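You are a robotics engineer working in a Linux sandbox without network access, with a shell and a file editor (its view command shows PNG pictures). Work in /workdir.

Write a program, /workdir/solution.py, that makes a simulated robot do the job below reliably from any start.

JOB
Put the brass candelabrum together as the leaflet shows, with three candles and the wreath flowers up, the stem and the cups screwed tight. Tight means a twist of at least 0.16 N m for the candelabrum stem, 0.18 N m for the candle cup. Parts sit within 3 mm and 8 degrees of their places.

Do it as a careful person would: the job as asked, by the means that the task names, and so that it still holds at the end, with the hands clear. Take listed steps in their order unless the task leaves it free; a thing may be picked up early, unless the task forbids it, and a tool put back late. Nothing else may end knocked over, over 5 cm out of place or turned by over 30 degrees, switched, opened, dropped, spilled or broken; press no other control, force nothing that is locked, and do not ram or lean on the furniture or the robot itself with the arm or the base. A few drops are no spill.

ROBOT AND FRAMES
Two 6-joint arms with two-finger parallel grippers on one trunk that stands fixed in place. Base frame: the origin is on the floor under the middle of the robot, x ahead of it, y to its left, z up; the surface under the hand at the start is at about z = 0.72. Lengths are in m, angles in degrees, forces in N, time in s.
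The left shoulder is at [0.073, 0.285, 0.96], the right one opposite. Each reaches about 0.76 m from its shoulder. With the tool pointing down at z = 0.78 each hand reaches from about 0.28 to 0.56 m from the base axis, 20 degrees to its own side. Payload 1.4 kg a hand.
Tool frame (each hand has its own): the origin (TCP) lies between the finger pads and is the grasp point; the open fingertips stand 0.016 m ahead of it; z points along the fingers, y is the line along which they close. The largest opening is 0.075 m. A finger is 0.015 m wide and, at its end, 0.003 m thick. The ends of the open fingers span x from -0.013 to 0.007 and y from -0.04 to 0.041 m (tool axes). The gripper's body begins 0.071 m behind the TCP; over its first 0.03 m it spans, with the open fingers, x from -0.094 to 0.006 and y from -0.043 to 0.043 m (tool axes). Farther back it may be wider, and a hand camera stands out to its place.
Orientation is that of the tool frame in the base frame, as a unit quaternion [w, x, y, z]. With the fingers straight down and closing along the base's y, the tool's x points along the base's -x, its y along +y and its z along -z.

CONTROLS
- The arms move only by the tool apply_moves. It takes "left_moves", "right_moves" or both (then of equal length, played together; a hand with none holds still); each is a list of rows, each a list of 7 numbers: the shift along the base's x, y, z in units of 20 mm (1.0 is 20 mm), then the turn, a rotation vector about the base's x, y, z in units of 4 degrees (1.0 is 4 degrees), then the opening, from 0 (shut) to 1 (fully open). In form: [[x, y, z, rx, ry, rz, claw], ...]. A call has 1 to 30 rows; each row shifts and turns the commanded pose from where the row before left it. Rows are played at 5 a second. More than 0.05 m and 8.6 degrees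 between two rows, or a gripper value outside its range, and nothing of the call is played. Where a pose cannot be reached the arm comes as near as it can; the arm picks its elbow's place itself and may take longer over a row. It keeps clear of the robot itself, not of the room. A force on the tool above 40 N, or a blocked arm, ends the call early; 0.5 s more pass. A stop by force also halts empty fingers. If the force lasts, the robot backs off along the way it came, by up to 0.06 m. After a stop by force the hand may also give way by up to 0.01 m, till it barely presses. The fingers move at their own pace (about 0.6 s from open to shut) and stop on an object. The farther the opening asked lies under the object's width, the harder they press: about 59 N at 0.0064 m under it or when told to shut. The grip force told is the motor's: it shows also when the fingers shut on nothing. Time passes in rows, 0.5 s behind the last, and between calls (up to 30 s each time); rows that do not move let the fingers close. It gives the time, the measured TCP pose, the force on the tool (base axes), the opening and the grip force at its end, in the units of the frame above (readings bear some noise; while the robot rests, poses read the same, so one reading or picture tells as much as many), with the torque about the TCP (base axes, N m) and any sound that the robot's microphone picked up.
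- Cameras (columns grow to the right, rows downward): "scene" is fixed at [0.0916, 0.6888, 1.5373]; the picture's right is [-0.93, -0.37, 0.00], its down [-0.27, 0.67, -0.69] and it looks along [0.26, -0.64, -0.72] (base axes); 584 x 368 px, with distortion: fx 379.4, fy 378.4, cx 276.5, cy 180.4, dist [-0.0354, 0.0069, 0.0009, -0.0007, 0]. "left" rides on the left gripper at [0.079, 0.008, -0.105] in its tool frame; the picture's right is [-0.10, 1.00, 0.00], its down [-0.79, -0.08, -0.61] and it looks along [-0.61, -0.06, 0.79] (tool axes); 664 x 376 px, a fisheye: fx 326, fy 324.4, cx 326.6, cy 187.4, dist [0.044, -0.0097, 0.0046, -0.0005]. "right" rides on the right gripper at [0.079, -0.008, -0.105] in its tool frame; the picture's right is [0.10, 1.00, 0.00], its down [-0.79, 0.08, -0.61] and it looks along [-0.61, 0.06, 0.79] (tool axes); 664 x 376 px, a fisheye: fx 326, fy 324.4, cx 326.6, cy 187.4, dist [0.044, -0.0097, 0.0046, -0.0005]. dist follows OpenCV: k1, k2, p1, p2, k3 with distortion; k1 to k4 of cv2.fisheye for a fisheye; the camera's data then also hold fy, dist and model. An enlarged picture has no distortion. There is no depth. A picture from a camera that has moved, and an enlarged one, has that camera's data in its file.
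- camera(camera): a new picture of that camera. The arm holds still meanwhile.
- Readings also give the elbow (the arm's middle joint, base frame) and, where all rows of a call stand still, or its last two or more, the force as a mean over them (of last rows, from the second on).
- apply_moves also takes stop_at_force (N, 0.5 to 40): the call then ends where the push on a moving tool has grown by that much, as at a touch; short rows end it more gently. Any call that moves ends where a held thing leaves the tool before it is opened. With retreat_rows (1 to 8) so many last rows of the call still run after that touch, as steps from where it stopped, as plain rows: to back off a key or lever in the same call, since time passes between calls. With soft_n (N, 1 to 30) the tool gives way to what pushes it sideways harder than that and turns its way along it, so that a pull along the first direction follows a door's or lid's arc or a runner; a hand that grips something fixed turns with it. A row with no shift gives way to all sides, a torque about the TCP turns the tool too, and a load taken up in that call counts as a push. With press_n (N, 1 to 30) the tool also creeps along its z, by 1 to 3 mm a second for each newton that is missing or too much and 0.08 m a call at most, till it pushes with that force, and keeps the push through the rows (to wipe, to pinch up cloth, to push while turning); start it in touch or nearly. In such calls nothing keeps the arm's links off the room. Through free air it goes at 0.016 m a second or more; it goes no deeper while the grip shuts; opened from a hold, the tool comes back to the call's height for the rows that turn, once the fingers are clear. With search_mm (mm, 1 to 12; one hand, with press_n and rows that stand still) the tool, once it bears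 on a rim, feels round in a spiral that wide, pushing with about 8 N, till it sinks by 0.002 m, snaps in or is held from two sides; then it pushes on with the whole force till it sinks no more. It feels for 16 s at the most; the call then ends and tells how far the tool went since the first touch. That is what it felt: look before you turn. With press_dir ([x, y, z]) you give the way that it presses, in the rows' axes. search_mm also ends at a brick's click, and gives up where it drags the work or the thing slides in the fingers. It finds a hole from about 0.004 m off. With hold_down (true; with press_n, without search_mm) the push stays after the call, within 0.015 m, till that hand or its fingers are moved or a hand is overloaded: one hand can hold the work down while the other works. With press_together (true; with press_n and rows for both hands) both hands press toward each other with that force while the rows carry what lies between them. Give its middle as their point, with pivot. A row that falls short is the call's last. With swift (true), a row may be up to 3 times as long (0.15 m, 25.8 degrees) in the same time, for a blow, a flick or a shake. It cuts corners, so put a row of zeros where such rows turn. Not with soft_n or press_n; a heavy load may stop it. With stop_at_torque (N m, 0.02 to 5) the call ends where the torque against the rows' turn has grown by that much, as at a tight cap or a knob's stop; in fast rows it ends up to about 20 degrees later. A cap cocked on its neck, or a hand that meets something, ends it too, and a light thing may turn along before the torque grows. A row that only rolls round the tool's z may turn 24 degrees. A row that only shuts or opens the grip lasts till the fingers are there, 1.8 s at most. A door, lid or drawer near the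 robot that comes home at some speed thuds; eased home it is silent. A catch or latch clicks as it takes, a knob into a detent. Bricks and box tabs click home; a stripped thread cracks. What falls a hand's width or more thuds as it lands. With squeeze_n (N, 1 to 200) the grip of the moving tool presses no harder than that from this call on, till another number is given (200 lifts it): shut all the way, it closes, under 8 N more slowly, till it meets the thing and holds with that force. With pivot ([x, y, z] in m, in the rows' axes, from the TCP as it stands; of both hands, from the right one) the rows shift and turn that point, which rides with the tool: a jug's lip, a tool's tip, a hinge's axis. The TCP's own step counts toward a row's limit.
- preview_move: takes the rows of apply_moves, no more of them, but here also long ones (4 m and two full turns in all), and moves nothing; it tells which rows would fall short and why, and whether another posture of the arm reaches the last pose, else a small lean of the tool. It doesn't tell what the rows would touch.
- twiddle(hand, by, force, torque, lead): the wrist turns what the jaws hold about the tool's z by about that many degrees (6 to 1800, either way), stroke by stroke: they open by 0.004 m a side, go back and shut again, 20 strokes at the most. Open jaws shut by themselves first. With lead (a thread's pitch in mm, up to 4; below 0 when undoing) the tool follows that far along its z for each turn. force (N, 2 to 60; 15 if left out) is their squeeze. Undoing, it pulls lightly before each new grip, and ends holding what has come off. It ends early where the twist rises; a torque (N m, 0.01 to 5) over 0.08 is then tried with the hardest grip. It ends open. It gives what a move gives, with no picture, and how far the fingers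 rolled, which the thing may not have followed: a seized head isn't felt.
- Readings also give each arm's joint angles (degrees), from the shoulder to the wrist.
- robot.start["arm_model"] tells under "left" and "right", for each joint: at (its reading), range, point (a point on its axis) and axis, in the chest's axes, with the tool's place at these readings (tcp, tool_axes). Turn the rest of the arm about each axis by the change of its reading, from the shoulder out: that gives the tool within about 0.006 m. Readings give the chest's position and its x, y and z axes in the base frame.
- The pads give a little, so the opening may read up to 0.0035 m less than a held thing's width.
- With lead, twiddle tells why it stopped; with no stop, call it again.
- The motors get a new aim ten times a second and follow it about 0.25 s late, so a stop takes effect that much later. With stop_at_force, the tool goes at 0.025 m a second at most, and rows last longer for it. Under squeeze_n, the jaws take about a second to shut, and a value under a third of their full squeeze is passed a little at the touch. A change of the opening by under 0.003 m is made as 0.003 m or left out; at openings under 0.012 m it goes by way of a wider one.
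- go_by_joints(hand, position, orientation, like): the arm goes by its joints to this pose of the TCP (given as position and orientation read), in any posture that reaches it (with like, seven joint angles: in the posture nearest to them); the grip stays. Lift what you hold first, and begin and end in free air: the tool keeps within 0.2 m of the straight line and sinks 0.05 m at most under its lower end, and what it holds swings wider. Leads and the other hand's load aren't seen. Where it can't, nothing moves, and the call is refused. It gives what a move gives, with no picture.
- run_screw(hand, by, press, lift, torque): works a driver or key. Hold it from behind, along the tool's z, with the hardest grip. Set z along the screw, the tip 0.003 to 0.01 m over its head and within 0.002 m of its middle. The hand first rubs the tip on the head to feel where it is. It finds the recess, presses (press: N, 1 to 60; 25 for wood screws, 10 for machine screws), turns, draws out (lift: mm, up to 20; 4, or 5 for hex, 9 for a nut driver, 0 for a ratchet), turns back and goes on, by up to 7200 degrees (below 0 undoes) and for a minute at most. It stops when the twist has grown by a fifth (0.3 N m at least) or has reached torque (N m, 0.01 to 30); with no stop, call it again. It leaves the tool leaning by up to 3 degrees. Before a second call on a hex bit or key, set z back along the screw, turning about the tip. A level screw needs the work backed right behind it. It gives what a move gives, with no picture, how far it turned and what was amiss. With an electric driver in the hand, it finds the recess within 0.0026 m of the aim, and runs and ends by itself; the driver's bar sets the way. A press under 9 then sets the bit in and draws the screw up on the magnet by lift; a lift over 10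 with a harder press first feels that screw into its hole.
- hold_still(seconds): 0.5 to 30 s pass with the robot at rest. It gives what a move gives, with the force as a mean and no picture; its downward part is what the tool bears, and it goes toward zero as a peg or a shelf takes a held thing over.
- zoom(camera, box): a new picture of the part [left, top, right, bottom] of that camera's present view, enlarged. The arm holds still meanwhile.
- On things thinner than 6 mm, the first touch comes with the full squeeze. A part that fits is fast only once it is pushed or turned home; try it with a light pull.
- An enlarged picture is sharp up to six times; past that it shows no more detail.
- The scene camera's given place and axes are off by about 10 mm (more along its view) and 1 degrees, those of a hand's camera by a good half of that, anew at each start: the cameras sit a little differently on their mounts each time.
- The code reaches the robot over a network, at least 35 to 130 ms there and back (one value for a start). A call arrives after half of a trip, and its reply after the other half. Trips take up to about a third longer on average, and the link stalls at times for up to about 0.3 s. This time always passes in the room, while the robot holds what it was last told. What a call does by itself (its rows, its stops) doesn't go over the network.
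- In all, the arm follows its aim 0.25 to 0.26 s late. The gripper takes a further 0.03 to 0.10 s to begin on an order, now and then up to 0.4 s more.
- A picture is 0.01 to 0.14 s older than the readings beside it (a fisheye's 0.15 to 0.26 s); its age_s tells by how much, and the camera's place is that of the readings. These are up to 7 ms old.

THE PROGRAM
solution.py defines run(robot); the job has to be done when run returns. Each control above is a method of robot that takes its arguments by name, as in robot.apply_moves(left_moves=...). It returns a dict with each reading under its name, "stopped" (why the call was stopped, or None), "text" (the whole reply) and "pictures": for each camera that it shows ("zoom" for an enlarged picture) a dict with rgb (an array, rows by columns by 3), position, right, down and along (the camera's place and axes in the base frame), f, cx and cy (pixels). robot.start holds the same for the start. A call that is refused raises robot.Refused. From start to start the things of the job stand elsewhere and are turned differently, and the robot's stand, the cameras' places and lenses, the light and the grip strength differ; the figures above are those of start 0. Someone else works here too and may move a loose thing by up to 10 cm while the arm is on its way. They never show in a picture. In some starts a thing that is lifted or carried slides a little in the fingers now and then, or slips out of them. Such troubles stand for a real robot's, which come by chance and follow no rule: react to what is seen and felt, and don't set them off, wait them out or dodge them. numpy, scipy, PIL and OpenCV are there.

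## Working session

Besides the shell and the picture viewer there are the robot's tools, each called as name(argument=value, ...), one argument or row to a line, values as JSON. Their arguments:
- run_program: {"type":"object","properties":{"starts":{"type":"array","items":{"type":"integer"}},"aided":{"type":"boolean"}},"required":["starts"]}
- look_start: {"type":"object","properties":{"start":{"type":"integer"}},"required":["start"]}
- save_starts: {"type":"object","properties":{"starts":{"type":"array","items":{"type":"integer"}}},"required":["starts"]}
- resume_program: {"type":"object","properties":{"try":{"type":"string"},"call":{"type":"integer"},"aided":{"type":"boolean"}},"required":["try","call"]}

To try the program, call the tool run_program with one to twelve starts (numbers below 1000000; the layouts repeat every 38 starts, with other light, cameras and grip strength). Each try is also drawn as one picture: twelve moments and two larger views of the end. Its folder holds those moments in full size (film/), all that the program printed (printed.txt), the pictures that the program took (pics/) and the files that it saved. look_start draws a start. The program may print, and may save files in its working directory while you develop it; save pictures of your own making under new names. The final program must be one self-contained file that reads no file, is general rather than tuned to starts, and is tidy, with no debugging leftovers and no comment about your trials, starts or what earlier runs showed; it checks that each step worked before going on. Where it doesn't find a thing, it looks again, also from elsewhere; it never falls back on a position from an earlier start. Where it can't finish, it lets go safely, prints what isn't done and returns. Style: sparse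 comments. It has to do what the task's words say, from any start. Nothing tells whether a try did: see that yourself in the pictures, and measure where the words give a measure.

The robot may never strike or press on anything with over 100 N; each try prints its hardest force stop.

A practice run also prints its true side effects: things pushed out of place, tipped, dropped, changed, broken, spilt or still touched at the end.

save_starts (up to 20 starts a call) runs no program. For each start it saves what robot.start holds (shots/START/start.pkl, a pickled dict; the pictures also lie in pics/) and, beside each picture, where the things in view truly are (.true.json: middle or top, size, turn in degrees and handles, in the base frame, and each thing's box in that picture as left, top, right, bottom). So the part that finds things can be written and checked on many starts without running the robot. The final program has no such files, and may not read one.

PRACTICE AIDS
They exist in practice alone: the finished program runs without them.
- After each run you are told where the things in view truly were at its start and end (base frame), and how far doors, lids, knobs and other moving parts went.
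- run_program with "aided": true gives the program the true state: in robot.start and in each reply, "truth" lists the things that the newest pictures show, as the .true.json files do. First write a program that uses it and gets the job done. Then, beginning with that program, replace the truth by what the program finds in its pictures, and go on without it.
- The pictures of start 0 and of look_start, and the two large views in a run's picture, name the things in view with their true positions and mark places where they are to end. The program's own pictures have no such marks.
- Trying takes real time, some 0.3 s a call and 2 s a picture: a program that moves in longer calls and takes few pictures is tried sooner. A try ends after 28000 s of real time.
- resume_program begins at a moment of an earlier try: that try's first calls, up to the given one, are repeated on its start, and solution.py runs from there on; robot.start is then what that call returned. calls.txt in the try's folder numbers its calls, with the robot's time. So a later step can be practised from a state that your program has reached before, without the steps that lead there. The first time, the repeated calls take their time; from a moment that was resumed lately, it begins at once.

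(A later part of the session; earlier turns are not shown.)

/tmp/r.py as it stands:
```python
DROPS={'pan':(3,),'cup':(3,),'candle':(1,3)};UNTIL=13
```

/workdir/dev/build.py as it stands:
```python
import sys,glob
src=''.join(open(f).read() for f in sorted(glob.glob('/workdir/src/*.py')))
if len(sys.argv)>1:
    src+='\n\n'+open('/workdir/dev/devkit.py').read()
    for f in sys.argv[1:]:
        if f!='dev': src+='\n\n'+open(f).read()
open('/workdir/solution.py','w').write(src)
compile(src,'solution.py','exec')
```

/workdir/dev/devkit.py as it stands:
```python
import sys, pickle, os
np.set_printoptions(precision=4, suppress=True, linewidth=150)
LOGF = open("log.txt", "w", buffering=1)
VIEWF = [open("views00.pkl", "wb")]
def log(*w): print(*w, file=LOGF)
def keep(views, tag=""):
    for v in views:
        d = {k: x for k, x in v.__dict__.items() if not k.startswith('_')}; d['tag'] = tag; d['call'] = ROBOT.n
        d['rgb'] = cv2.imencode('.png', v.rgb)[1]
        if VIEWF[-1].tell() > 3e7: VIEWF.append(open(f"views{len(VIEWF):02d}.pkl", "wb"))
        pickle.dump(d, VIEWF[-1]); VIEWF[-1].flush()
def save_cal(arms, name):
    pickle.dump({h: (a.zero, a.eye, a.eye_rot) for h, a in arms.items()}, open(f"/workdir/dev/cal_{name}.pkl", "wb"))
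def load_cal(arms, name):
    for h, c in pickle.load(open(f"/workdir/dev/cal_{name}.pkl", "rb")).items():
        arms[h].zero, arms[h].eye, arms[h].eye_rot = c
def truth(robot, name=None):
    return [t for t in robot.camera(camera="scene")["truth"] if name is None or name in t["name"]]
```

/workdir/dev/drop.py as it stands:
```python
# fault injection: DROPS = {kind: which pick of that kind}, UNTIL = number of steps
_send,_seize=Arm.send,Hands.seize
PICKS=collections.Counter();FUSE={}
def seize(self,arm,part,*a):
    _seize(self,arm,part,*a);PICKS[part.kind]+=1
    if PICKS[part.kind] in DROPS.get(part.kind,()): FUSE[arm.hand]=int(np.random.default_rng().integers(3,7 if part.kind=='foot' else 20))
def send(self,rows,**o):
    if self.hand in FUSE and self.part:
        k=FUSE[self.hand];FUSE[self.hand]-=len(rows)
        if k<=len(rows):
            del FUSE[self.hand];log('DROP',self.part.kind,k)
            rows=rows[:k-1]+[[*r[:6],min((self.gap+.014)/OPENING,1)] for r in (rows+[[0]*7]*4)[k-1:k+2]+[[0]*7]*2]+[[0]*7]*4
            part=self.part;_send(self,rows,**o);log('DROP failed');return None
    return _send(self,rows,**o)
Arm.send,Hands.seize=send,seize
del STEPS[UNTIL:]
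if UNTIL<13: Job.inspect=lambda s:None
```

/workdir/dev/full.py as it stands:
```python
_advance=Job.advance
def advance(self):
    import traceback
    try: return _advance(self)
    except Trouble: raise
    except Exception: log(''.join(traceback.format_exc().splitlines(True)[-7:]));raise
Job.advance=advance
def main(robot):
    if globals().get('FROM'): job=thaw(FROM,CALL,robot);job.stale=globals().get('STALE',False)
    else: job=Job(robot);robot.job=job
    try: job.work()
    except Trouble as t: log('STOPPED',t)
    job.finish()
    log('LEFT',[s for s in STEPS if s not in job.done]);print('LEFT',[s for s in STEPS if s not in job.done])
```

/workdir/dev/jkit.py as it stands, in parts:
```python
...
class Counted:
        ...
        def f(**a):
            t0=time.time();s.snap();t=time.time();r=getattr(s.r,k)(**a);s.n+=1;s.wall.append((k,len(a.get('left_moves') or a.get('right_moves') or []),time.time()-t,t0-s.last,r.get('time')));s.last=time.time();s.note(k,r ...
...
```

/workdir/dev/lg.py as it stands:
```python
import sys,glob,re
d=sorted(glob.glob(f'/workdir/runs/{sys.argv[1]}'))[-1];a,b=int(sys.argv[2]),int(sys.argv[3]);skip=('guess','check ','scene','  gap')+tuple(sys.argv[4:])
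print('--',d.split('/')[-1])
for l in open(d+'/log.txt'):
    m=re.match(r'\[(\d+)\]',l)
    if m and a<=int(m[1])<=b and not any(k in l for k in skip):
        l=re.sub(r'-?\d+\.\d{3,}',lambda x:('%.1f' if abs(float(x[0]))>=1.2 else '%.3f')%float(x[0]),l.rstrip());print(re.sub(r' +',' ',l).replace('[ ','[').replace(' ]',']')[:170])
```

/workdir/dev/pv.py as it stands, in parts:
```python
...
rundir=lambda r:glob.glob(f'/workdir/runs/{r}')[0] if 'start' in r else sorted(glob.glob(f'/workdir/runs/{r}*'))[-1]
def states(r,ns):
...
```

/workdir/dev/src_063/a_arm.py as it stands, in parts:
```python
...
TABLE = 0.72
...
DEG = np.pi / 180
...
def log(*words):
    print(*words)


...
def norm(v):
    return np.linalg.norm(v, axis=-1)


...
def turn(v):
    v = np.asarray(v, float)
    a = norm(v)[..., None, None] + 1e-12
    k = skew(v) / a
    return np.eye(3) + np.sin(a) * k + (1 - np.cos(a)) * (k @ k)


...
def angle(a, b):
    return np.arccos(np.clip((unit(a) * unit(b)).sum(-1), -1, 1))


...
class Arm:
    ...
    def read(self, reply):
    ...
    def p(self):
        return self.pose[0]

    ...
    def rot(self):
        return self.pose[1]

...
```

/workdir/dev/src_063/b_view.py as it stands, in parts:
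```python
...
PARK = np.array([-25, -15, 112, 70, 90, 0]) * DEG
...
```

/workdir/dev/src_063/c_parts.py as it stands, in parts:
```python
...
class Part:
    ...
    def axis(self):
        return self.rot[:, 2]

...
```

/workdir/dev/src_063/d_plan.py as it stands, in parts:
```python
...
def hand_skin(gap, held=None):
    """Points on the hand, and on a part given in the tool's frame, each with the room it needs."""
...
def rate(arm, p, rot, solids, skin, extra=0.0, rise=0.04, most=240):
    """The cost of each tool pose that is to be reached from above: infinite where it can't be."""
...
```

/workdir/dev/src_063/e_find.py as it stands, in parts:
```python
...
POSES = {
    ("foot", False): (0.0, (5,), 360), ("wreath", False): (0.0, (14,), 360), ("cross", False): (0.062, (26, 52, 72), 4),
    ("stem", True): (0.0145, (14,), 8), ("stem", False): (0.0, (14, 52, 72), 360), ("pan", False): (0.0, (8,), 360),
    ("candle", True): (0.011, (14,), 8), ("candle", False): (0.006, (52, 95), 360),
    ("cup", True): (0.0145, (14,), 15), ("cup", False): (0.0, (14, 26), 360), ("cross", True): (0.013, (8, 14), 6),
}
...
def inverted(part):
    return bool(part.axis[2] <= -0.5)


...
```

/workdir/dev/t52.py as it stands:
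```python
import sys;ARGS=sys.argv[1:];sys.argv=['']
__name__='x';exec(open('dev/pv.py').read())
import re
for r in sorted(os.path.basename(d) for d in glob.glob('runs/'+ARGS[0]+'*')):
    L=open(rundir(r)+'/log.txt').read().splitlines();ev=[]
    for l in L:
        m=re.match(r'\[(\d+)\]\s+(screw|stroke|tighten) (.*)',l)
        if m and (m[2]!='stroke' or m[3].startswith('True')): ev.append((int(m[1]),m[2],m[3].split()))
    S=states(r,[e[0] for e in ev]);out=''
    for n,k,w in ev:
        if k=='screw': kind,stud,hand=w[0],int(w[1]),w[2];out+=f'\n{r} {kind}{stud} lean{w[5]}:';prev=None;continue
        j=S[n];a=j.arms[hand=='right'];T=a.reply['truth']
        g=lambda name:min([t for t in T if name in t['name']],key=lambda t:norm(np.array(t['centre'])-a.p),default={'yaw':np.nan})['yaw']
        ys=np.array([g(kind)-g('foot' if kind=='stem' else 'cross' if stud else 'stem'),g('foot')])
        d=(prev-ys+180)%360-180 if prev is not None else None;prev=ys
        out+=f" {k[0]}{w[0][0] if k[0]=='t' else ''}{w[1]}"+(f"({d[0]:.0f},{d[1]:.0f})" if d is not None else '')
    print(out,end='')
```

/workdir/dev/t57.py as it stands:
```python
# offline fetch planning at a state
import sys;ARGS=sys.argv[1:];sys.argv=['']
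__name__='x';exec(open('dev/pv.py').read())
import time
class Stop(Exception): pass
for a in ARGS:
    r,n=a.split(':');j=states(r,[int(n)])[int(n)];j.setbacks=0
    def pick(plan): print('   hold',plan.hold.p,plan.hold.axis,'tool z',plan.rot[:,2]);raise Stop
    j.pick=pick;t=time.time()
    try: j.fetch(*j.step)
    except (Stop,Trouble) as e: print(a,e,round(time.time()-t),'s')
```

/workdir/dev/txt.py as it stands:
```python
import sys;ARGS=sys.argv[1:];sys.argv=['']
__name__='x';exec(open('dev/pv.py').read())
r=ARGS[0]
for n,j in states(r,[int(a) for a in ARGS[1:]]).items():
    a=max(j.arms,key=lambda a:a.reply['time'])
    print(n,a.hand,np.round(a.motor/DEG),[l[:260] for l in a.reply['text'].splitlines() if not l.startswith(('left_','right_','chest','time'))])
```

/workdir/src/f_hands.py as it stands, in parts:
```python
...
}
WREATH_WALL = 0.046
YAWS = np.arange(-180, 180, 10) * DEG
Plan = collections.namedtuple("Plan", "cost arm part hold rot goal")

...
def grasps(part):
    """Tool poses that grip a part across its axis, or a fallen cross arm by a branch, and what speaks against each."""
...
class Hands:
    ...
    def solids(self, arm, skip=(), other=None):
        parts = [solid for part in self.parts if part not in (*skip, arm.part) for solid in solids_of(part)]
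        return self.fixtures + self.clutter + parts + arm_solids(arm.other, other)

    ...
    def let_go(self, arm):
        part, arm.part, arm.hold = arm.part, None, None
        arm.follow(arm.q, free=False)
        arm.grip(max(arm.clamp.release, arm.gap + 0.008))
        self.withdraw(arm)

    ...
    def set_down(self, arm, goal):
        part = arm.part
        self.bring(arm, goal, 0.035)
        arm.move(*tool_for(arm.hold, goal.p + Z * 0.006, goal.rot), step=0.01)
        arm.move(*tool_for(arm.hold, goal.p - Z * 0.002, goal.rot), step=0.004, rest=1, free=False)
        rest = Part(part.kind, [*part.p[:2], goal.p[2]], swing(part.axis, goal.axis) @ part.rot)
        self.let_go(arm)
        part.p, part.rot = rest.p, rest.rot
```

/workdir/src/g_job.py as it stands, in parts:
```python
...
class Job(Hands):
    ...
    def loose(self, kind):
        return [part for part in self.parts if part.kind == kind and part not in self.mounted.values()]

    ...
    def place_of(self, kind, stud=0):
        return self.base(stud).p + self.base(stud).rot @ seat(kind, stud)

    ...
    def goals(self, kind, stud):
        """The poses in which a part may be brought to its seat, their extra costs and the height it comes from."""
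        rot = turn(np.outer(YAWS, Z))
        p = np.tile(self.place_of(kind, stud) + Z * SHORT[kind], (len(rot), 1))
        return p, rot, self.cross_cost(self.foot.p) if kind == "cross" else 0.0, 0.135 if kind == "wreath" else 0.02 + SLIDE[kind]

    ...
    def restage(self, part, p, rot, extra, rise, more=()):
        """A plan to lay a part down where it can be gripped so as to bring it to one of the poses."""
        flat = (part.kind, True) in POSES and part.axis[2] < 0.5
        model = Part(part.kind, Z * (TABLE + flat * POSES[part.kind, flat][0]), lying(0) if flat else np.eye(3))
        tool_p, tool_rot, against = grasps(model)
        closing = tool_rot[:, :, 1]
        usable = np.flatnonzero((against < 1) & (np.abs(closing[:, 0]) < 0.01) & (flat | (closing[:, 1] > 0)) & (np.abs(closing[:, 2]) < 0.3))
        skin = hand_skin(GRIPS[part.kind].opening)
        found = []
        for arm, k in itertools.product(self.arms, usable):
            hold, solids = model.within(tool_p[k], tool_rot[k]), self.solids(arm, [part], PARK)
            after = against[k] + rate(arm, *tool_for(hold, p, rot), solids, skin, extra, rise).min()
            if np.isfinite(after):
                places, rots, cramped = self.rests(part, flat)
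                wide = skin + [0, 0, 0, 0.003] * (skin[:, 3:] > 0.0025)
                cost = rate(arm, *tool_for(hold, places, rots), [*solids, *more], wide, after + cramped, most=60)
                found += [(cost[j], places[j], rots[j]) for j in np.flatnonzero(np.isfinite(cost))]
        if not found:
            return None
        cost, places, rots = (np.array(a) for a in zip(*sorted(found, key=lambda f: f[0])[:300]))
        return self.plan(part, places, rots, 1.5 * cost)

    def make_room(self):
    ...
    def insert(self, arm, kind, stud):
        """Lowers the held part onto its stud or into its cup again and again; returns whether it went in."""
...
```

```bash
cd /workdir && python3 - <<'EOF'
import sys;sys.argv=['']
__name__='x';exec(open('dev/pv.py').read())
j=states('063_start8',[641])[641];j.setbacks=0
part=j.loose('cup')[0];print(part.p,part.axis)
def plan(part,p,rot,extra):
    print(len(p),p[:3],rot[:3,:,2]);tp,tr,ag=grasps(part);t=np.round(angle(tr[:,:,2],-Z)/DEG/10)
    c=rate(j.arms[1],tp,tr,j.solids(j.arms[1],other=PARK),hand_skin(.043),ag,most=1000)
    print([(k,np.isfinite(ag[t==k]).sum(),round(c[t==k].min(),2)) for k in range(7) if (t==k).any()])
    return Job.plan(j,part,p,rot,extra)
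j.plan=plan
print(j.restage(part,*j.goals('cup',-1)))
EOF
```

```text
[ 0.4559 -0.1223  0.7555] [-0.0111 -0.0008 -0.9999]
300 [[ 0.5334 -0.0653  0.7345]
 [ 0.5613  0.1249  0.7345]
 [ 0.5592  0.0503  0.7345]] [[-0.5239  0.8518  0.    ]
 [-0.9594  0.2821  0.    ]
 [-0.8439  0.5365  0.    ]]
[(0, np.int64(36), np.float64(0.43)), (1, np.int64(72), np.float64(0.52)), (2, np.int64(72), np.float64(0.58)), (3, np.int64(72), np.float64(0.9)), (4, np.int64(72), np.float64(0.87)), (5, np.int64(72), np.float64(3.65)), (6, np.int64(72), np.float64(inf))]
None
```

```bash
cd /workdir && python3 - <<'EOF'
import sys;sys.path.insert(0,'dev');from ed import *
sub('g_job','''        cost, places, rots = (np.array(a) for a in zip(*sorted(found, key=lambda f: f[0])[:300]))
''','''        found.sort(key=lambda choice: choice[0])
        cost, places, rots = (np.array(a) for a in zip(*found[:250], *found[250::len(found) // 400 + 1]))
''')
EOF
python3 dev/t57.py 063_start8:641 063_start8:766 063_start8:859 063_start3:1051 | cut -c1-200
```

```text
restage cup -1 [np.float64(0.43)] right None
   hold [ 0.     -0.     -0.0198] [ 0. -0.  1.] tool z [-0.0111 -0.0008 -0.9999]
063_start8:641  12 s
restage cup -1 [np.float64(0.43)] right None
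   hold [ 0.      0.     -0.0201] [-0. -0.  1.] tool z [-0.0101 -0.0016 -0.9999]
063_start8:766  10 s
restage cup -1 [np.float64(0.45)] right None
   hold [-0.     -0.     -0.0197] [-0.  0.  1.] tool z [-0.0111 -0.0008 -0.9999]
063_start8:859  8 s
restage candle 0 [np.float64(3.75)] right (array([0.3337, 0.196 , 0.731 ]), array([0.9091, 0.4166, 0.    ]))
   hold [ 0.0113  0.     -0.0031] [-0.7071  0.      0.7071] tool z [ 0.7029  0.0671 -0.7081]
063_start3:1051  15 s
```

```bash
cd /workdir && python3 - <<'EOF'
import sys;sys.path.insert(0,'dev');from ed import *
sub('g_job','''        return self.plan(part, places, rots, 1.5 * cost)
''','''        if flat and inverted(part):
            places, rots = places + Z * 0.0156, rots @ turn(-Y * TOPPLE)
        return self.plan(part, places, rots, 1.5 * cost)
''')
sub('f_hands','''        self.let_go(arm)
        part.p, part.rot = rest.p, rest.rot
''','''        self.let_go(arm)
        part.p, part.rot = rest.p, rest.rot
        if part.kind == "cup" and abs(goal.axis[2] + np.sin(TOPPLE)) < 0.01:
            part.p[2], part.rot = TABLE + POSES["cup", True][0], part.rot @ turn(Y * TOPPLE)
''')
sub('f_hands','''WREATH_WALL = 0.046
''','''WREATH_WALL = 0.046
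TOPPLE = 28 * DEG  # a cup that stood on its head is let go at this slope and drops on its side
''')
EOF
python3 dev/t57.py 063_start8:641 063_start8:859 | cut -c1-200; python3 dev/lg.py 063_start11 434 590 check guess watch measure poses| cut -c1-110 | tail -22;  python3 dev/t52.py 063 | cut -c1-150 | head -30
```

```text
restage cup -1 [np.float64(2.3)] right (array([0.4262, 0.0721, 0.7501]), array([-0.107 ,  0.8764, -0.4695]))
   hold [ 0.0079 -0.     -0.0177] [-0.342  -0.      0.9397] tool z [ 0.0072 -0.3423 -0.9396]
063_start8:641  11 s
restage cup -1 [np.float64(2.34)] right (array([0.339 , 0.2201, 0.7501]), array([ 0.7364,  0.4872, -0.4695]))
   hold [ 0.0079 -0.     -0.0176] [-0.342  -0.      0.9397] tool z [ 0.0461 -0.3381 -0.94  ]
063_start8:859  11 s
-- 063_start11
[434] !! setback ('pan', -1) the pan slipped out
[496] candelabrum 0.82 [-2.5 0.630 0.367]
[514] refine pan 3 0.98 [0.589 2.1 1.4] [0.01 0.01 1.]
[514] plan pan -1 [np.float64(0.5), np.float64(0.45)] left (array([0.413, 0.025, 0.814]), array([0., 0., 1.]))
[517] refine pan 1 1.0 [1.2 -1.3 0.850] [0.01 0.01 1.]
[518] pick pan left [-1.3 0.963 -0.245] tilt 0.0 [0. -0. 0.015]
[531] peck [0. 0.] [-0.4 0.1 -0.4] [-1.6 1.2 1.6]
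[538] peck [-0.1 0.] [-3.4 1.7 -0.1] [-0.5 -0.4 3.2]
[545] peck [-0.9 0.5] [3. -2.7 -0.3] [2.4 -2.2 4.9]
[552] peck [-0.3 -0.1] [-0.4 -0.5 -0.3] [1.2 -1.2 3.9]
[559] peck [-0.4 -0.2] [-1.2 -0.2 -0.2] [0.8 -1.3 2.8]
[566] peck [-0.6 -0.2] [-1.6 -0.7 -0.2] [1.2 -2. 2.6]
[575] peck [-0.9 -0.4] [0.3 1.7 0.2] [1.7 -1.2 3.4]
[582] peck [-0.9 -0.] [0.8 0.9 -9.9] [-3.1 2. 1.3]
[585] down [0.9 0.7 -9.7] [5.7 -3.3 -0.5]
[590] sits pan [0.507 1.039 -0.043] 0.5
[590] == done ('pan', -1)
[590] plan pan 0 [np.float64(0.74)] right (array([0.440, 0.110, 0.84]), array([0., 0., 1.]))

063_start10 stem0 lean0: s1068 tF11.5(10,0) tT5.5(6,0) tF13.6(0,0) tF10.8(0,0) s1114(0,0) tT0.2(0,0)
063_start10 cup0 lean0: s1096 tF10.5(10,0) tF9.8(6,0) tF11.7(2,0) tF13.6(0,0) s1143(0,0) tF12.4(0,0) tT2.2(0,0)
063_start10 cup1 lean0: s1105 tT-0.0(0,0)
063_start10 cup-1 lean0: s1085 tT3.2(4,0)
063_start11 stem0 lean0: s1068 tF12.2(13,0) tT-0.1(0,0)
063_start11 cup0 lean0: s1107 tT5.2(5,0) tT0.4(0,0)
063_start11 cup1 lean0: s1088 tT8.1(6,0) tT0.5(1,0)
063_start11 cup-1 lean0: s1090 tT0.3(1,0)
063_start2 stem0 lean0: s1063 tF12.4(12,0) tF12.5(7,0) tT4.4(-1,0)
063_start2 cup0 lean0: s1100 tT9.7(9,0) tT4.7(3,0)
063_start2 cup1 lean0: s1083 tT2.9(3,0)
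063_start3 stem0 lean0: s1068 tT7.2(7,0) tT1.6(1,0)
063_start3 cup0 lean0: s1104 tF11.5(5,0) tT0.2(1,0)
063_start3 cup1 lean0: s1096 tT2.7(3,0)
063_start3 cup-1 lean0: s1108 tT0.4(1,0)
063_start4 stem0 lean0: s1067 tF11.9(12,0) tT6.6(5,0) tT0.2(0,0)
063_start4 cup0 lean0: s1098 tT1.4(1,0)
063_start4 cup1 lean0: s1081 tT1.2(1,0)
063_start8 stem0 lean0: s1063 tF12.4(12,0) tT3.6(4,0)
063_start8 cup0 lean0: s1086 tF11.5(11,0) tF10.0(8,0) tT0.8(1,0)
063_start8 cup1 lean0: s1100 tT1.2(nan,nan)
063_start8 cup-1 lean0: s1082 tT0.6(0,0)
```

```bash
cd /workdir && cat dev/t52.py; python3 - <<'EOF'
import sys;sys.argv=['']
__name__='x';exec(open('dev/pv.py').read())
j=states('063_start10',[587])[587]
a=max(j.arms,key=lambda a:a.reply['time'])
print([t for t in a.reply['truth'] if 'cup' in t['name']][0], [k for k in a.reply if not k.startswith(('left','right'))])
EOF
```

```text
import sys;ARGS=sys.argv[1:];sys.argv=['']
__name__='x';exec(open('dev/pv.py').read())
import re
for r in sorted(os.path.basename(d) for d in glob.glob('runs/'+ARGS[0]+'*')):
    L=open(rundir(r)+'/log.txt').read().splitlines();ev=[]
    for l in L:
        m=re.match(r'\[(\d+)\]\s+(screw|stroke|tighten) (.*)',l)
        if m and (m[2]!='stroke' or m[3].startswith('True')): ev.append((int(m[1]),m[2],m[3].split()))
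    S=states(r,[e[0] for e in ev]);out=''
    for n,k,w in ev:
        if k=='screw': kind,stud,hand=w[0],int(w[1]),w[2];out+=f'\n{r} {kind}{stud} lean{w[5]}:';prev=None;continue
        j=S[n];a=j.arms[hand=='right'];T=a.reply['truth']
        g=lambda name:min([t for t in T if name in t['name']],key=lambda t:norm(np.array(t['centre'])-a.p),default={'yaw':np.nan})['yaw']
        ys=np.array([g(kind)-g('foot' if kind=='stem' else 'cross' if stud else 'stem'),g('foot')])
        d=(prev-ys+180)%360-180 if prev is not None else None;prev=ys
        out+=f" {k[0]}{w[0][0] if k[0]=='t' else ''}{w[1]}"+(f"({d[0]:.0f},{d[1]:.0f})" if d is not None else '')
    print(out,end='')
{'name': 'candle cup', 'centre': [0.642, 0.067, 0.734], 'size': [0.029, 0.029, 0.036], 'yaw': 92.0, 'tilt': 90, 'foot_top_z': [0.72, 0.749]} ['stopped', 'text', 'time', 'chest position', 'chest axes', 'truth', 'pictures']
```

```bash
cd /workdir && cat > dev/t58.py <<'EOF'
# total true turn of each screwed part (1080 = hard stop), and what it lost by the end
import sys;ARGS=sys.argv[1:];sys.argv=['']
__name__='x';exec(open('dev/pv.py').read())
import re
for r in sorted(os.path.basename(d) for d in glob.glob('runs/'+ARGS[0]+'*')):
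    L=open(rundir(r)+'/log.txt').read();out=r
    S=states(r,None)
    def rel(j,kind,stud):
        a=max(j.arms,key=lambda a:a.reply['time']);T=a.reply['truth'];p=j.place_of(kind,stud)
        g=lambda name,far:min([t for t in T if name in t['name'] and norm((np.array(t['centre'])-p)[:2])<far],key=lambda t:norm(np.array(t['centre'])-p),default={'yaw':np.nan})['yaw']
        return g(kind,.04)-g('foot' if kind=='stem' else 'cross' if stud else 'stem',.2)
    for m in re.finditer(r"\[(\d+)\] screw (\w+) (-?\d)(?s:.*?)\[(\d+)\] (== done|!!)",L):
        kind,stud=m[2],int(m[3])
        ys=np.array([rel(S[n],kind,stud) for n in range(int(m[1]),int(m[4])+1)]);ys=ys[np.isfinite(ys)]
        end=np.array([rel(S[n],kind,stud) for n in range(max(S)-25,max(S))]);end=end[np.isfinite(end)]
        out+=f" {kind}{stud}:{((-np.diff(ys)+90)%360-90).sum():.0f}{(ys[-1]-end[-1]+180)%360-180:+.0f}"
    print(out)
EOF
python3 dev/t58.py 063; python3 dev/t58.py 061
```

```text
Shell command timed out.
Tool interaction exceeded 880.0 seconds.
```

```bash

```

```text
(no output)
```

```bash
cd /workdir && pgrep -af "dev/t58.py"; free -m | head -2; python3 - <<'EOF'
s=open('/workdir/dev/t58.py').read()
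s=s.replace("    S=states(r,None)\n","    N=int(re.findall(r'\\[(\\d+)\\] LEFT',L)[0]);E=states(r,range(N-25,N))\n")
s=s.replace("kind,stud=m[2],int(m[3])\n","kind,stud=m[2],int(m[3]);S=states(r,range(int(m[1]),int(m[4])+1))\n")
s=s.replace("rel(S[n],kind,stud) for n in range(max(S)-25,max(S))","rel(j,kind,stud) for j in E.values()").replace("print(out)","print(out,flush=True)")
open('/workdir/dev/t58.py','w').write(s)
EOF
ulimit -v 3000000; time timeout 200 python3 dev/t58.py 063
```

```text
               total        used        free      shared  buff/cache   available
Mem:            3984         254        3824          13          61        3730
063_start10 stem0:1080+0 cup0:1101-1 cup1:1085+0 cup-1:1083+0
063_start11 stem0:1081-1 cup0:1089+0 cup1:1087-1 cup-1:1081+0
063_start2 stem0:1081-1 cup0:1095+1 cup1:1081+0
063_start3 stem0:1075+4 cup0:1089+0 cup1:1084-1 cup-1:1085+0
063_start4 stem0:1079-1 cup0:1084+0 cup1:1080+0Traceback (most recent call last):
  File "/workdir/dev/t58.py", line 16, in <module>
    out+=f" {kind}{stud}:{((-np.diff(ys)+90)%360-90).sum():.0f}{(ys[-1]-end[-1]+180)%360-180:+.0f}"
                                                                 ~~^^^^
IndexError: index -1 is out of bounds for axis 0 with size 0

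real	0m3.380s
user	0m2.634s
sys	0m0.598s
```

```bash
cd /workdir && sed -i "s/{(ys\[-1\]-end\[-1\]+180)/{(ys[-1]-np.r_[np.nan,end][-1]+180)/" dev/t58.py; export OMP_NUM_THREADS=1 OPENBLAS_NUM_THREADS=1; (timeout 500 python3 dev/dry.py q 1 5 12 18 20 21 > /tmp/d0.txt & timeout 500 python3 dev/dry.py q 0 13 15 23 29 32 > /tmp/d1.txt; wait); sort -n /tmp/d0.txt /tmp/d1.txt | tr -d "'{}" | cut -c1-200
```

```text
0 done 13 45 s rows: 5365, calls: 425 moved [ 0.43 -0.04] restage [cup] room [pan, cup] watch 15 [] 
1 done 13 43 s rows: 5368, calls: 426 moved [ 0.34 -0.03] restage [stem, cup] room [pan] watch 15 [] 
5 done 13 81 s rows: 5682, calls: 437 moved [ 0.39 -0.02] restage [stem, cup, cup] room [cup] watch 15 [] 
12 done 13 50 s rows: 5495, calls: 422  [ 0.38 -0.03] restage [stem, cup] room [pan, cup] watch 15 [] 
13 done 13 37 s rows: 5261, calls: 436 moved [0.43 0.  ] restage [stem] room [pan, pan, cup] watch 15 [] 
15 done 13 30 s rows: 5272, calls: 424 moved [0.36 0.04] restage [stem, cup] room [pan] watch 15 [] 
18 done 13 46 s rows: 5254, calls: 423 moved [ 0.33 -0.08] restage [cup, cup] room [cup] watch 15 [] 
20 done 13 61 s rows: 5424, calls: 437 moved [ 0.34 -0.03] restage [cup, cup] room [pan, cup] watch 15 [] 
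21 done 13 60 s rows: 5515, calls: 450 moved [0.44 0.09] restage [stem] room [pan, cup, cup, cup] watch 15 [] 
23 done 13 57 s rows: 5158, calls: 412 moved [ 0.35 -0.03] restage [cup, cup] room [] watch 15 [] 
29 done 13 55 s rows: 5130, calls: 424 moved [0.36 0.01] restage [cup, cup] room [cup] watch 15 [] 
32 done 13 50 s rows: 5209, calls: 411  [ 0.37 -0.05] restage [stem, cup] room [cup] watch 15 [] 
```

```bash
cd /workdir && sed -i "s/7 if part.kind=='foot' else 20/7 if part.kind=='foot' else 10/" dev/drop.py && echo "DROPS={'cross':(1,)};UNTIL=13" > /tmp/r.py && python3 dev/build.py dev/jkit.py dev/full.py /tmp/r.py dev/drop.py && rm -rf dev/src_064 && cp -r src dev/src_064
```

```text
(no output)
```

run_program(
  starts=[51,55,56,57,58,59],
  aided=true,
)

```text
start 51: the program ran to its end; ended at 1606 s after 734 calls; force stops 0; side effects: none; picture: runs/064_start51/film.png
truly, at the start (base frame, m): candelabrum foot middle [0.477, 0.238, 0.738], turned 0.0 degrees; box wreath middle [0.659, 0.165, 0.73], turned -161.0 degrees; cross arm middle [0.56, 0.487, 0.771], turned 10.0 degrees; drip pan middle [0.372, 0.092, 0.726], turned -41.0 degrees; table candle middle [0.604, -0.051, 0.783], turned -79.0 degrees; drip pan middle [0.36, -0.078, 0.726], turned 34.0 degrees; table candle middle [0.618, -0.124, 0.783], turned -79.0 degrees; drip pan middle [0.383, -0.233, 0.726], turned 127.0 degrees; table candle middle [0.632, -0.198, 0.783], turned -79.0 degrees; candelabrum stem middle [0.469, 0.399, 0.734], turned -1.0 degrees; candle cup middle [0.527, 0.066, 0.734], turned 98.0 degrees; candle cup middle [0.485, -0.348, 0.734], turned 139.0 degrees; candle cup middle [0.571, -0.324, 0.734], turned -39.0 degrees; fork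 middle [0.296, -0.551, 0.766], turned 0.0 degrees; soup plate middle [0.338, -0.748, 0.784], turned -109.0 degrees; glass charger plate middle [0.34, -0.75, 0.77], turned -50.0 degrees
truly, at the end (base frame, m): candelabrum foot middle [0.422, -0.002, 0.738], turned -19.0 degrees; box wreath middle [0.423, -0.002, 0.736], turned 117.0 degrees; cross arm middle [0.422, -0.002, 0.806], turned -71.0 degrees; drip pan middle [0.395, 0.082, 0.819], turned -54.0 degrees; table candle middle [0.422, -0.002, 0.912], turned -67.0 degrees; drip pan middle [0.423, -0.002, 0.843], turned 42.0 degrees; table candle middle [0.394, 0.081, 0.888], turned -50.0 degrees; drip pan middle [0.45, -0.085, 0.819], turned 147.0 degrees; table candle middle [0.451, -0.085, 0.888], turned -59.0 degrees; candelabrum stem middle [0.422, -0.002, 0.796], turned 115.0 degrees; candle cup middle [0.422, -0.002, 0.858], turned 106.0 degrees; candle cup middle [0.394, 0.081, 0.834], turned -150.0 degrees; candle cup middle [0.451, -0.085, 0.834], turned -57.0 degrees; fork middle [0.296, -0.551, 0.766], turned 0.0 degrees; grooved post middle [0.47, 0.62, 0.784], turned 0.0 degrees; drip pan board middle [0.46, -0.195, 0.731], turned -90.0 degrees
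LEFT []

start 55: the program ran to its end; ended at 2538 s after 1182 calls; force stops 0; side effects: none; picture: runs/064_start55/film.png
truly, at the start (base frame, m): candelabrum foot middle [0.52, 0.001, 0.738], turned -82.0 degrees; box wreath middle [0.35, 0.222, 0.73], turned -42.0 degrees; cross arm middle [0.394, 0.37, 0.771], turned -5.0 degrees; drip pan middle [0.54, -0.148, 0.726], turned 138.0 degrees; table candle middle [0.529, -0.259, 0.783], turned -75.0 degrees; drip pan middle [0.302, 0.017, 0.726], turned -34.0 degrees; table candle middle [0.548, -0.331, 0.783], turned -75.0 degrees; drip pan middle [0.293, -0.403, 0.726], turned -126.0 degrees; table candle middle [0.568, -0.404, 0.783], turned -75.0 degrees; candelabrum stem middle [0.373, 0.047, 0.734], turned -128.0 degrees; candle cup middle [0.422, -0.342, 0.734], turned -107.0 degrees; candle cup middle [0.431, -0.167, 0.734], turned 42.0 degrees; candle cup middle [0.298, -0.134, 0.734], turned 84.0 degrees; drip pan board middle [0.357, -0.293, 0.731], turned -90.0 degrees; candle block middle [0.548, -0.331, 0.733], turned -75.0 degrees; rattle leaflet middle [0.721, -0.26, 0.853], turned 90.0 degrees
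truly, at the end (base frame, m): candelabrum foot middle [0.371, -0.069, 0.738], turned -82.0 degrees; box wreath middle [0.371, -0.068, 0.736], turned -48.0 degrees; cross arm middle [0.371, -0.069, 0.806], turned -55.0 degrees; drip pan middle [0.421, -0.141, 0.819], turned 133.0 degrees; table candle middle [0.529, -0.259, 0.783], turned -75.0 degrees; drip pan middle [0.32, 0.003, 0.819], turned -94.0 degrees; table candle middle [0.548, -0.331, 0.783], turned -75.0 degrees; drip pan middle [0.371, -0.069, 0.843], turned -153.0 degrees; table candle middle [0.568, -0.404, 0.783], turned -75.0 degrees; candelabrum stem middle [0.371, -0.069, 0.796], turned -50.0 degrees; candle cup middle [0.32, 0.003, 0.834], turned 60.0 degrees; candle cup middle [0.422, -0.131, 0.734], turned 98.0 degrees; candle cup middle [0.371, -0.069, 0.858], turned 62.0 degrees; grooved post middle [0.37, 0.52, 0.784], turned 0.0 degrees; branch stand middle [0.39, 0.371, 0.759], turned -96.0 degrees; grooved post middle [0.37, 0.58, 0.784], turned 90.0 degrees
LEFT [('cup', -1), ('candle', 1), ('candle', -1), ('candle', 0)]

start 56: the program ran to its end; ended at 1770 s after 812 calls; force stops 0; side effects: none; picture: runs/064_start56/film.png
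truly, at the start (base frame, m): candelabrum foot middle [0.438, -0.094, 0.738], turned 179.0 degrees; box wreath middle [0.394, 0.057, 0.73], turned 92.0 degrees; cross arm middle [0.482, 0.314, 0.771], turned -2.0 degrees; drip pan middle [0.301, -0.426, 0.726], turned 176.0 degrees; table candle middle [0.558, -0.23, 0.783], turned -90.0 degrees; drip pan middle [0.431, -0.404, 0.726], turned 76.0 degrees; table candle middle [0.558, -0.305, 0.783], turned -90.0 degrees; drip pan middle [0.362, -0.509, 0.726], turned -109.0 degrees; table candle middle [0.557, -0.38, 0.783], turned -90.0 degrees; candelabrum stem middle [0.549, 0.165, 0.734], turned 163.0 degrees; candle cup middle [0.299, -0.202, 0.734], turned 120.0 degrees; candle cup middle [0.566, -0.12, 0.734], turned -125.0 degrees; candle cup middle [0.57, -0.461, 0.734], turned -105.0 degrees; grooved post middle [0.37, 0.47, 0.784], turned 0.0 degrees; side pane middle [0.472, 0.488, 0.775], turned -90.0 degrees; grooved post middle [0.37, 0.53, 0.784], turned 90.0 degrees
truly, at the end (base frame, m): candelabrum foot middle [0.337, -0.083, 0.738], turned 180.0 degrees; box wreath middle [0.338, -0.081, 0.736], turned 111.0 degrees; cross arm middle [0.337, -0.083, 0.806], turned -87.0 degrees; drip pan middle [0.337, -0.083, 0.843], turned -144.0 degrees; table candle middle [0.333, 0.005, 0.888], turned -53.0 degrees; drip pan middle [0.333, 0.004, 0.819], turned 134.0 degrees; table candle middle [0.342, -0.171, 0.887], turned -61.0 degrees; drip pan middle [0.342, -0.171, 0.819], turned -88.0 degrees; table candle middle [0.337, -0.083, 0.911], turned -37.0 degrees; candelabrum stem middle [0.337, -0.083, 0.796], turned 41.0 degrees; candle cup middle [0.337, -0.083, 0.858], turned 94.0 degrees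; candle cup middle [0.333, 0.004, 0.834], turned 57.0 degrees; candle cup middle [0.342, -0.171, 0.834], turned -53.0 degrees; grooved post middle [0.37, 0.47, 0.784], turned 0.0 degrees; grooved post middle [0.37, 0.53, 0.784], turned 90.0 degrees; drip pan board middle [0.36, -0.345, 0.731], turned -90.0 degrees
LEFT []

start 57: the program ran to its end; ended at 1731 s after 812 calls; force stops 0; side effects: none; picture: runs/064_start57/film.png
truly, at the start (base frame, m): candelabrum foot middle [0.392, -0.137, 0.738], turned -89.0 degrees; box wreath middle [0.353, 0.054, 0.73], turned 14.0 degrees; cross arm middle [0.365, 0.32, 0.771], turned 10.0 degrees; drip pan middle [0.426, -0.433, 0.726], turned 139.0 degrees; table candle middle [0.545, -0.302, 0.783], turned -80.0 degrees; drip pan middle [0.327, -0.489, 0.729], turned -178.0 degrees; table candle middle [0.558, -0.376, 0.783], turned -80.0 degrees; drip pan middle [0.274, -0.269, 0.726], turned -112.0 degrees; table candle middle [0.572, -0.45, 0.783], turned -80.0 degrees; candelabrum stem middle [0.493, 0.111, 0.734], turned -138.0 degrees; candle cup middle [0.514, -0.093, 0.734], turned 168.0 degrees; candle cup middle [0.265, -0.396, 0.734], turned -65.0 degrees; candle cup middle [0.464, -0.328, 0.734], turned 146.0 degrees; drip pan board middle [0.352, -0.359, 0.731], turned -89.0 degrees; candle block middle [0.558, -0.376, 0.733], turned -80.0 degrees; fork middle [0.195, -0.701, 0.766], turned 0.0 degrees
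truly, at the end (base frame, m): candelabrum foot middle [0.317, -0.095, 0.738], turned -79.0 degrees; box wreath middle [0.318, -0.096, 0.736], turned 40.0 degrees; cross arm middle [0.317, -0.094, 0.806], turned -91.0 degrees; drip pan middle [0.316, -0.182, 0.819], turned 176.0 degrees; table candle middle [0.316, -0.182, 0.888], turned -48.0 degrees; drip pan middle [0.317, -0.094, 0.843], turned 143.0 degrees; table candle middle [0.319, -0.006, 0.887], turned -22.0 degrees; drip pan middle [0.319, -0.006, 0.819], turned -3.0 degrees; table candle middle [0.317, -0.095, 0.911], turned -32.0 degrees; candelabrum stem middle [0.317, -0.095, 0.796], turned -39.0 degrees; candle cup middle [0.317, -0.095, 0.858], turned 110.0 degrees; candle cup middle [0.316, -0.182, 0.834], turned -82.0 degrees; candle cup middle [0.319, -0.006, 0.834], turned 115.0 degrees; grooved post middle [0.37, 0.47, 0.784], turned 0.0 degrees; grooved post middle [0.37, 0.53, 0.784], turned 90.0 degrees; drip pan board middle [0.352, -0.359, 0.731], turned -89.0 degrees
LEFT []

start 58: the program ran to its end; ended at 1748 s after 754 calls; force stops 0; side effects: none; picture: runs/064_start58/film.png
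truly, at the start (base frame, m): candelabrum foot middle [0.41, -0.022, 0.738], turned 142.0 degrees; box wreath middle [0.416, 0.209, 0.73], turned -81.0 degrees; cross arm middle [0.438, 0.42, 0.771], turned 16.0 degrees; drip pan middle [0.426, -0.415, 0.726], turned 8.0 degrees; table candle middle [0.482, -0.184, 0.783], turned -85.0 degrees; drip pan middle [0.216, -0.163, 0.726], turned -10.0 degrees; table candle middle [0.488, -0.259, 0.783], turned -85.0 degrees; drip pan middle [0.214, -0.335, 0.726], turned 45.0 degrees; table candle middle [0.494, -0.334, 0.783], turned -85.0 degrees; candelabrum stem middle [0.533, 0.11, 0.734], turned -93.0 degrees; candle cup middle [0.535, -0.031, 0.734], turned 120.0 degrees; candle cup middle [0.375, -0.308, 0.734], turned 180.0 degrees; candle cup middle [0.223, 0.044, 0.734], turned 160.0 degrees; candle block middle [0.488, -0.259, 0.733], turned -85.0 degrees; drip pan board middle [0.31, -0.245, 0.731], turned -90.0 degrees; rattle leaflet middle [0.671, -0.21, 0.853], turned 90.0 degrees
truly, at the end (base frame, m): candelabrum foot middle [0.323, -0.026, 0.738], turned 132.0 degrees; box wreath middle [0.325, -0.026, 0.736], turned -100.0 degrees; cross arm middle [0.323, -0.027, 0.806], turned 53.0 degrees; drip pan middle [0.377, 0.043, 0.819], turned 65.0 degrees; table candle middle [0.27, -0.097, 0.888], turned -135.0 degrees; drip pan middle [0.27, -0.097, 0.819], turned -120.0 degrees; table candle middle [0.376, 0.043, 0.888], turned -36.0 degrees; drip pan middle [0.323, -0.026, 0.843], turned 4.0 degrees; table candle middle [0.322, -0.027, 0.911], turned -25.0 degrees; candelabrum stem middle [0.323, -0.026, 0.796], turned -88.0 degrees; candle cup middle [0.376, 0.043, 0.834], turned 111.0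 degrees; candle cup middle [0.27, -0.097, 0.834], turned 120.0 degrees; candle cup middle [0.323, -0.026, 0.858], turned 119.0 degrees; grooved post middle [0.32, 0.57, 0.784], turned 0.0 degrees; drip pan board middle [0.31, -0.245, 0.731], turned -90.0 degrees; grooved post middle [0.32, 0.63, 0.784], turned 90.0 degrees
LEFT []

start 59: the program ran to its end; ended at 1903 s after 943 calls; force stops 1, the hardest at 40 N; side effects: candle cup0 on the floor; candle cup2 on the floor; picture: runs/064_start59/film.png
truly, at the start (base frame, m): candelabrum foot middle [0.516, 0.109, 0.738], turned 86.0 degrees; box wreath middle [0.414, 0.295, 0.73], turned 9.0 degrees; cross arm middle [0.444, 0.439, 0.771], turned 8.0 degrees; drip pan middle [0.371, 0.015, 0.726], turned -121.0 degrees; table candle middle [0.611, -0.094, 0.783], turned -89.0 degrees; drip pan middle [0.319, -0.093, 0.726], turned -154.0 degrees; table candle middle [0.612, -0.169, 0.783], turned -89.0 degrees; drip pan middle [0.313, -0.215, 0.726], turned 69.0 degrees; table candle middle [0.613, -0.244, 0.783], turned -89.0 degrees; candelabrum stem middle [0.579, 0.293, 0.734], turned -35.0 degrees; candle cup middle [0.392, 0.167, 0.734], turned -69.0 degrees; candle cup middle [0.494, -0.008, 0.734], turned 122.0 degrees; candle cup middle [0.598, -0.034, 0.734], turned -177.0 degrees; drip pan board middle [0.41, -0.145, 0.731], turned -90.0 degrees; candle block middle [0.612, -0.169, 0.733], turned -89.0 degrees; branch stand middle [0.444, 0.439, 0.759], turned -82.0 degrees
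truly, at the end (base frame, m): candelabrum foot middle [0.505, 0.101, 0.738], turned 77.0 degrees; box wreath middle [0.506, 0.099, 0.736], turned -75.0 degrees; cross arm middle [0.505, 0.1, 0.806], turned -60.0 degrees; drip pan middle [0.461, 0.177, 0.819], turned -166.0 degrees; table candle middle [0.611, -0.094, 0.783], turned -89.0 degrees; drip pan middle [0.548, 0.024, 0.819], turned -122.0 degrees; table candle middle [0.612, -0.169, 0.783], turned -89.0 degrees; drip pan middle [0.505, 0.101, 0.843], turned 125.0 degrees; table candle middle [0.613, -0.244, 0.783], turned -89.0 degrees; candelabrum stem middle [0.505, 0.101, 0.796], turned -176.0 degrees; candle cup middle [0.301, -0.228, 0.015], turned -149.0 degrees; candle cup middle [0.505, 0.101, 0.858], turned -171.0 degrees; fork middle [0.246, -0.501, 0.766], turned 0.0 degrees; branch stand middle [0.446, 0.437, 0.759], turned -83.0 degrees; soup plate middle [0.288, -0.698, 0.784], turned -109.0 degrees; glass charger plate middle [0.29, -0.7, 0.77], turned -50.0 degrees
LEFT [('cup', 1), ('cup', -1), ('candle', 1), ('candle', -1), ('candle', 0)]
```

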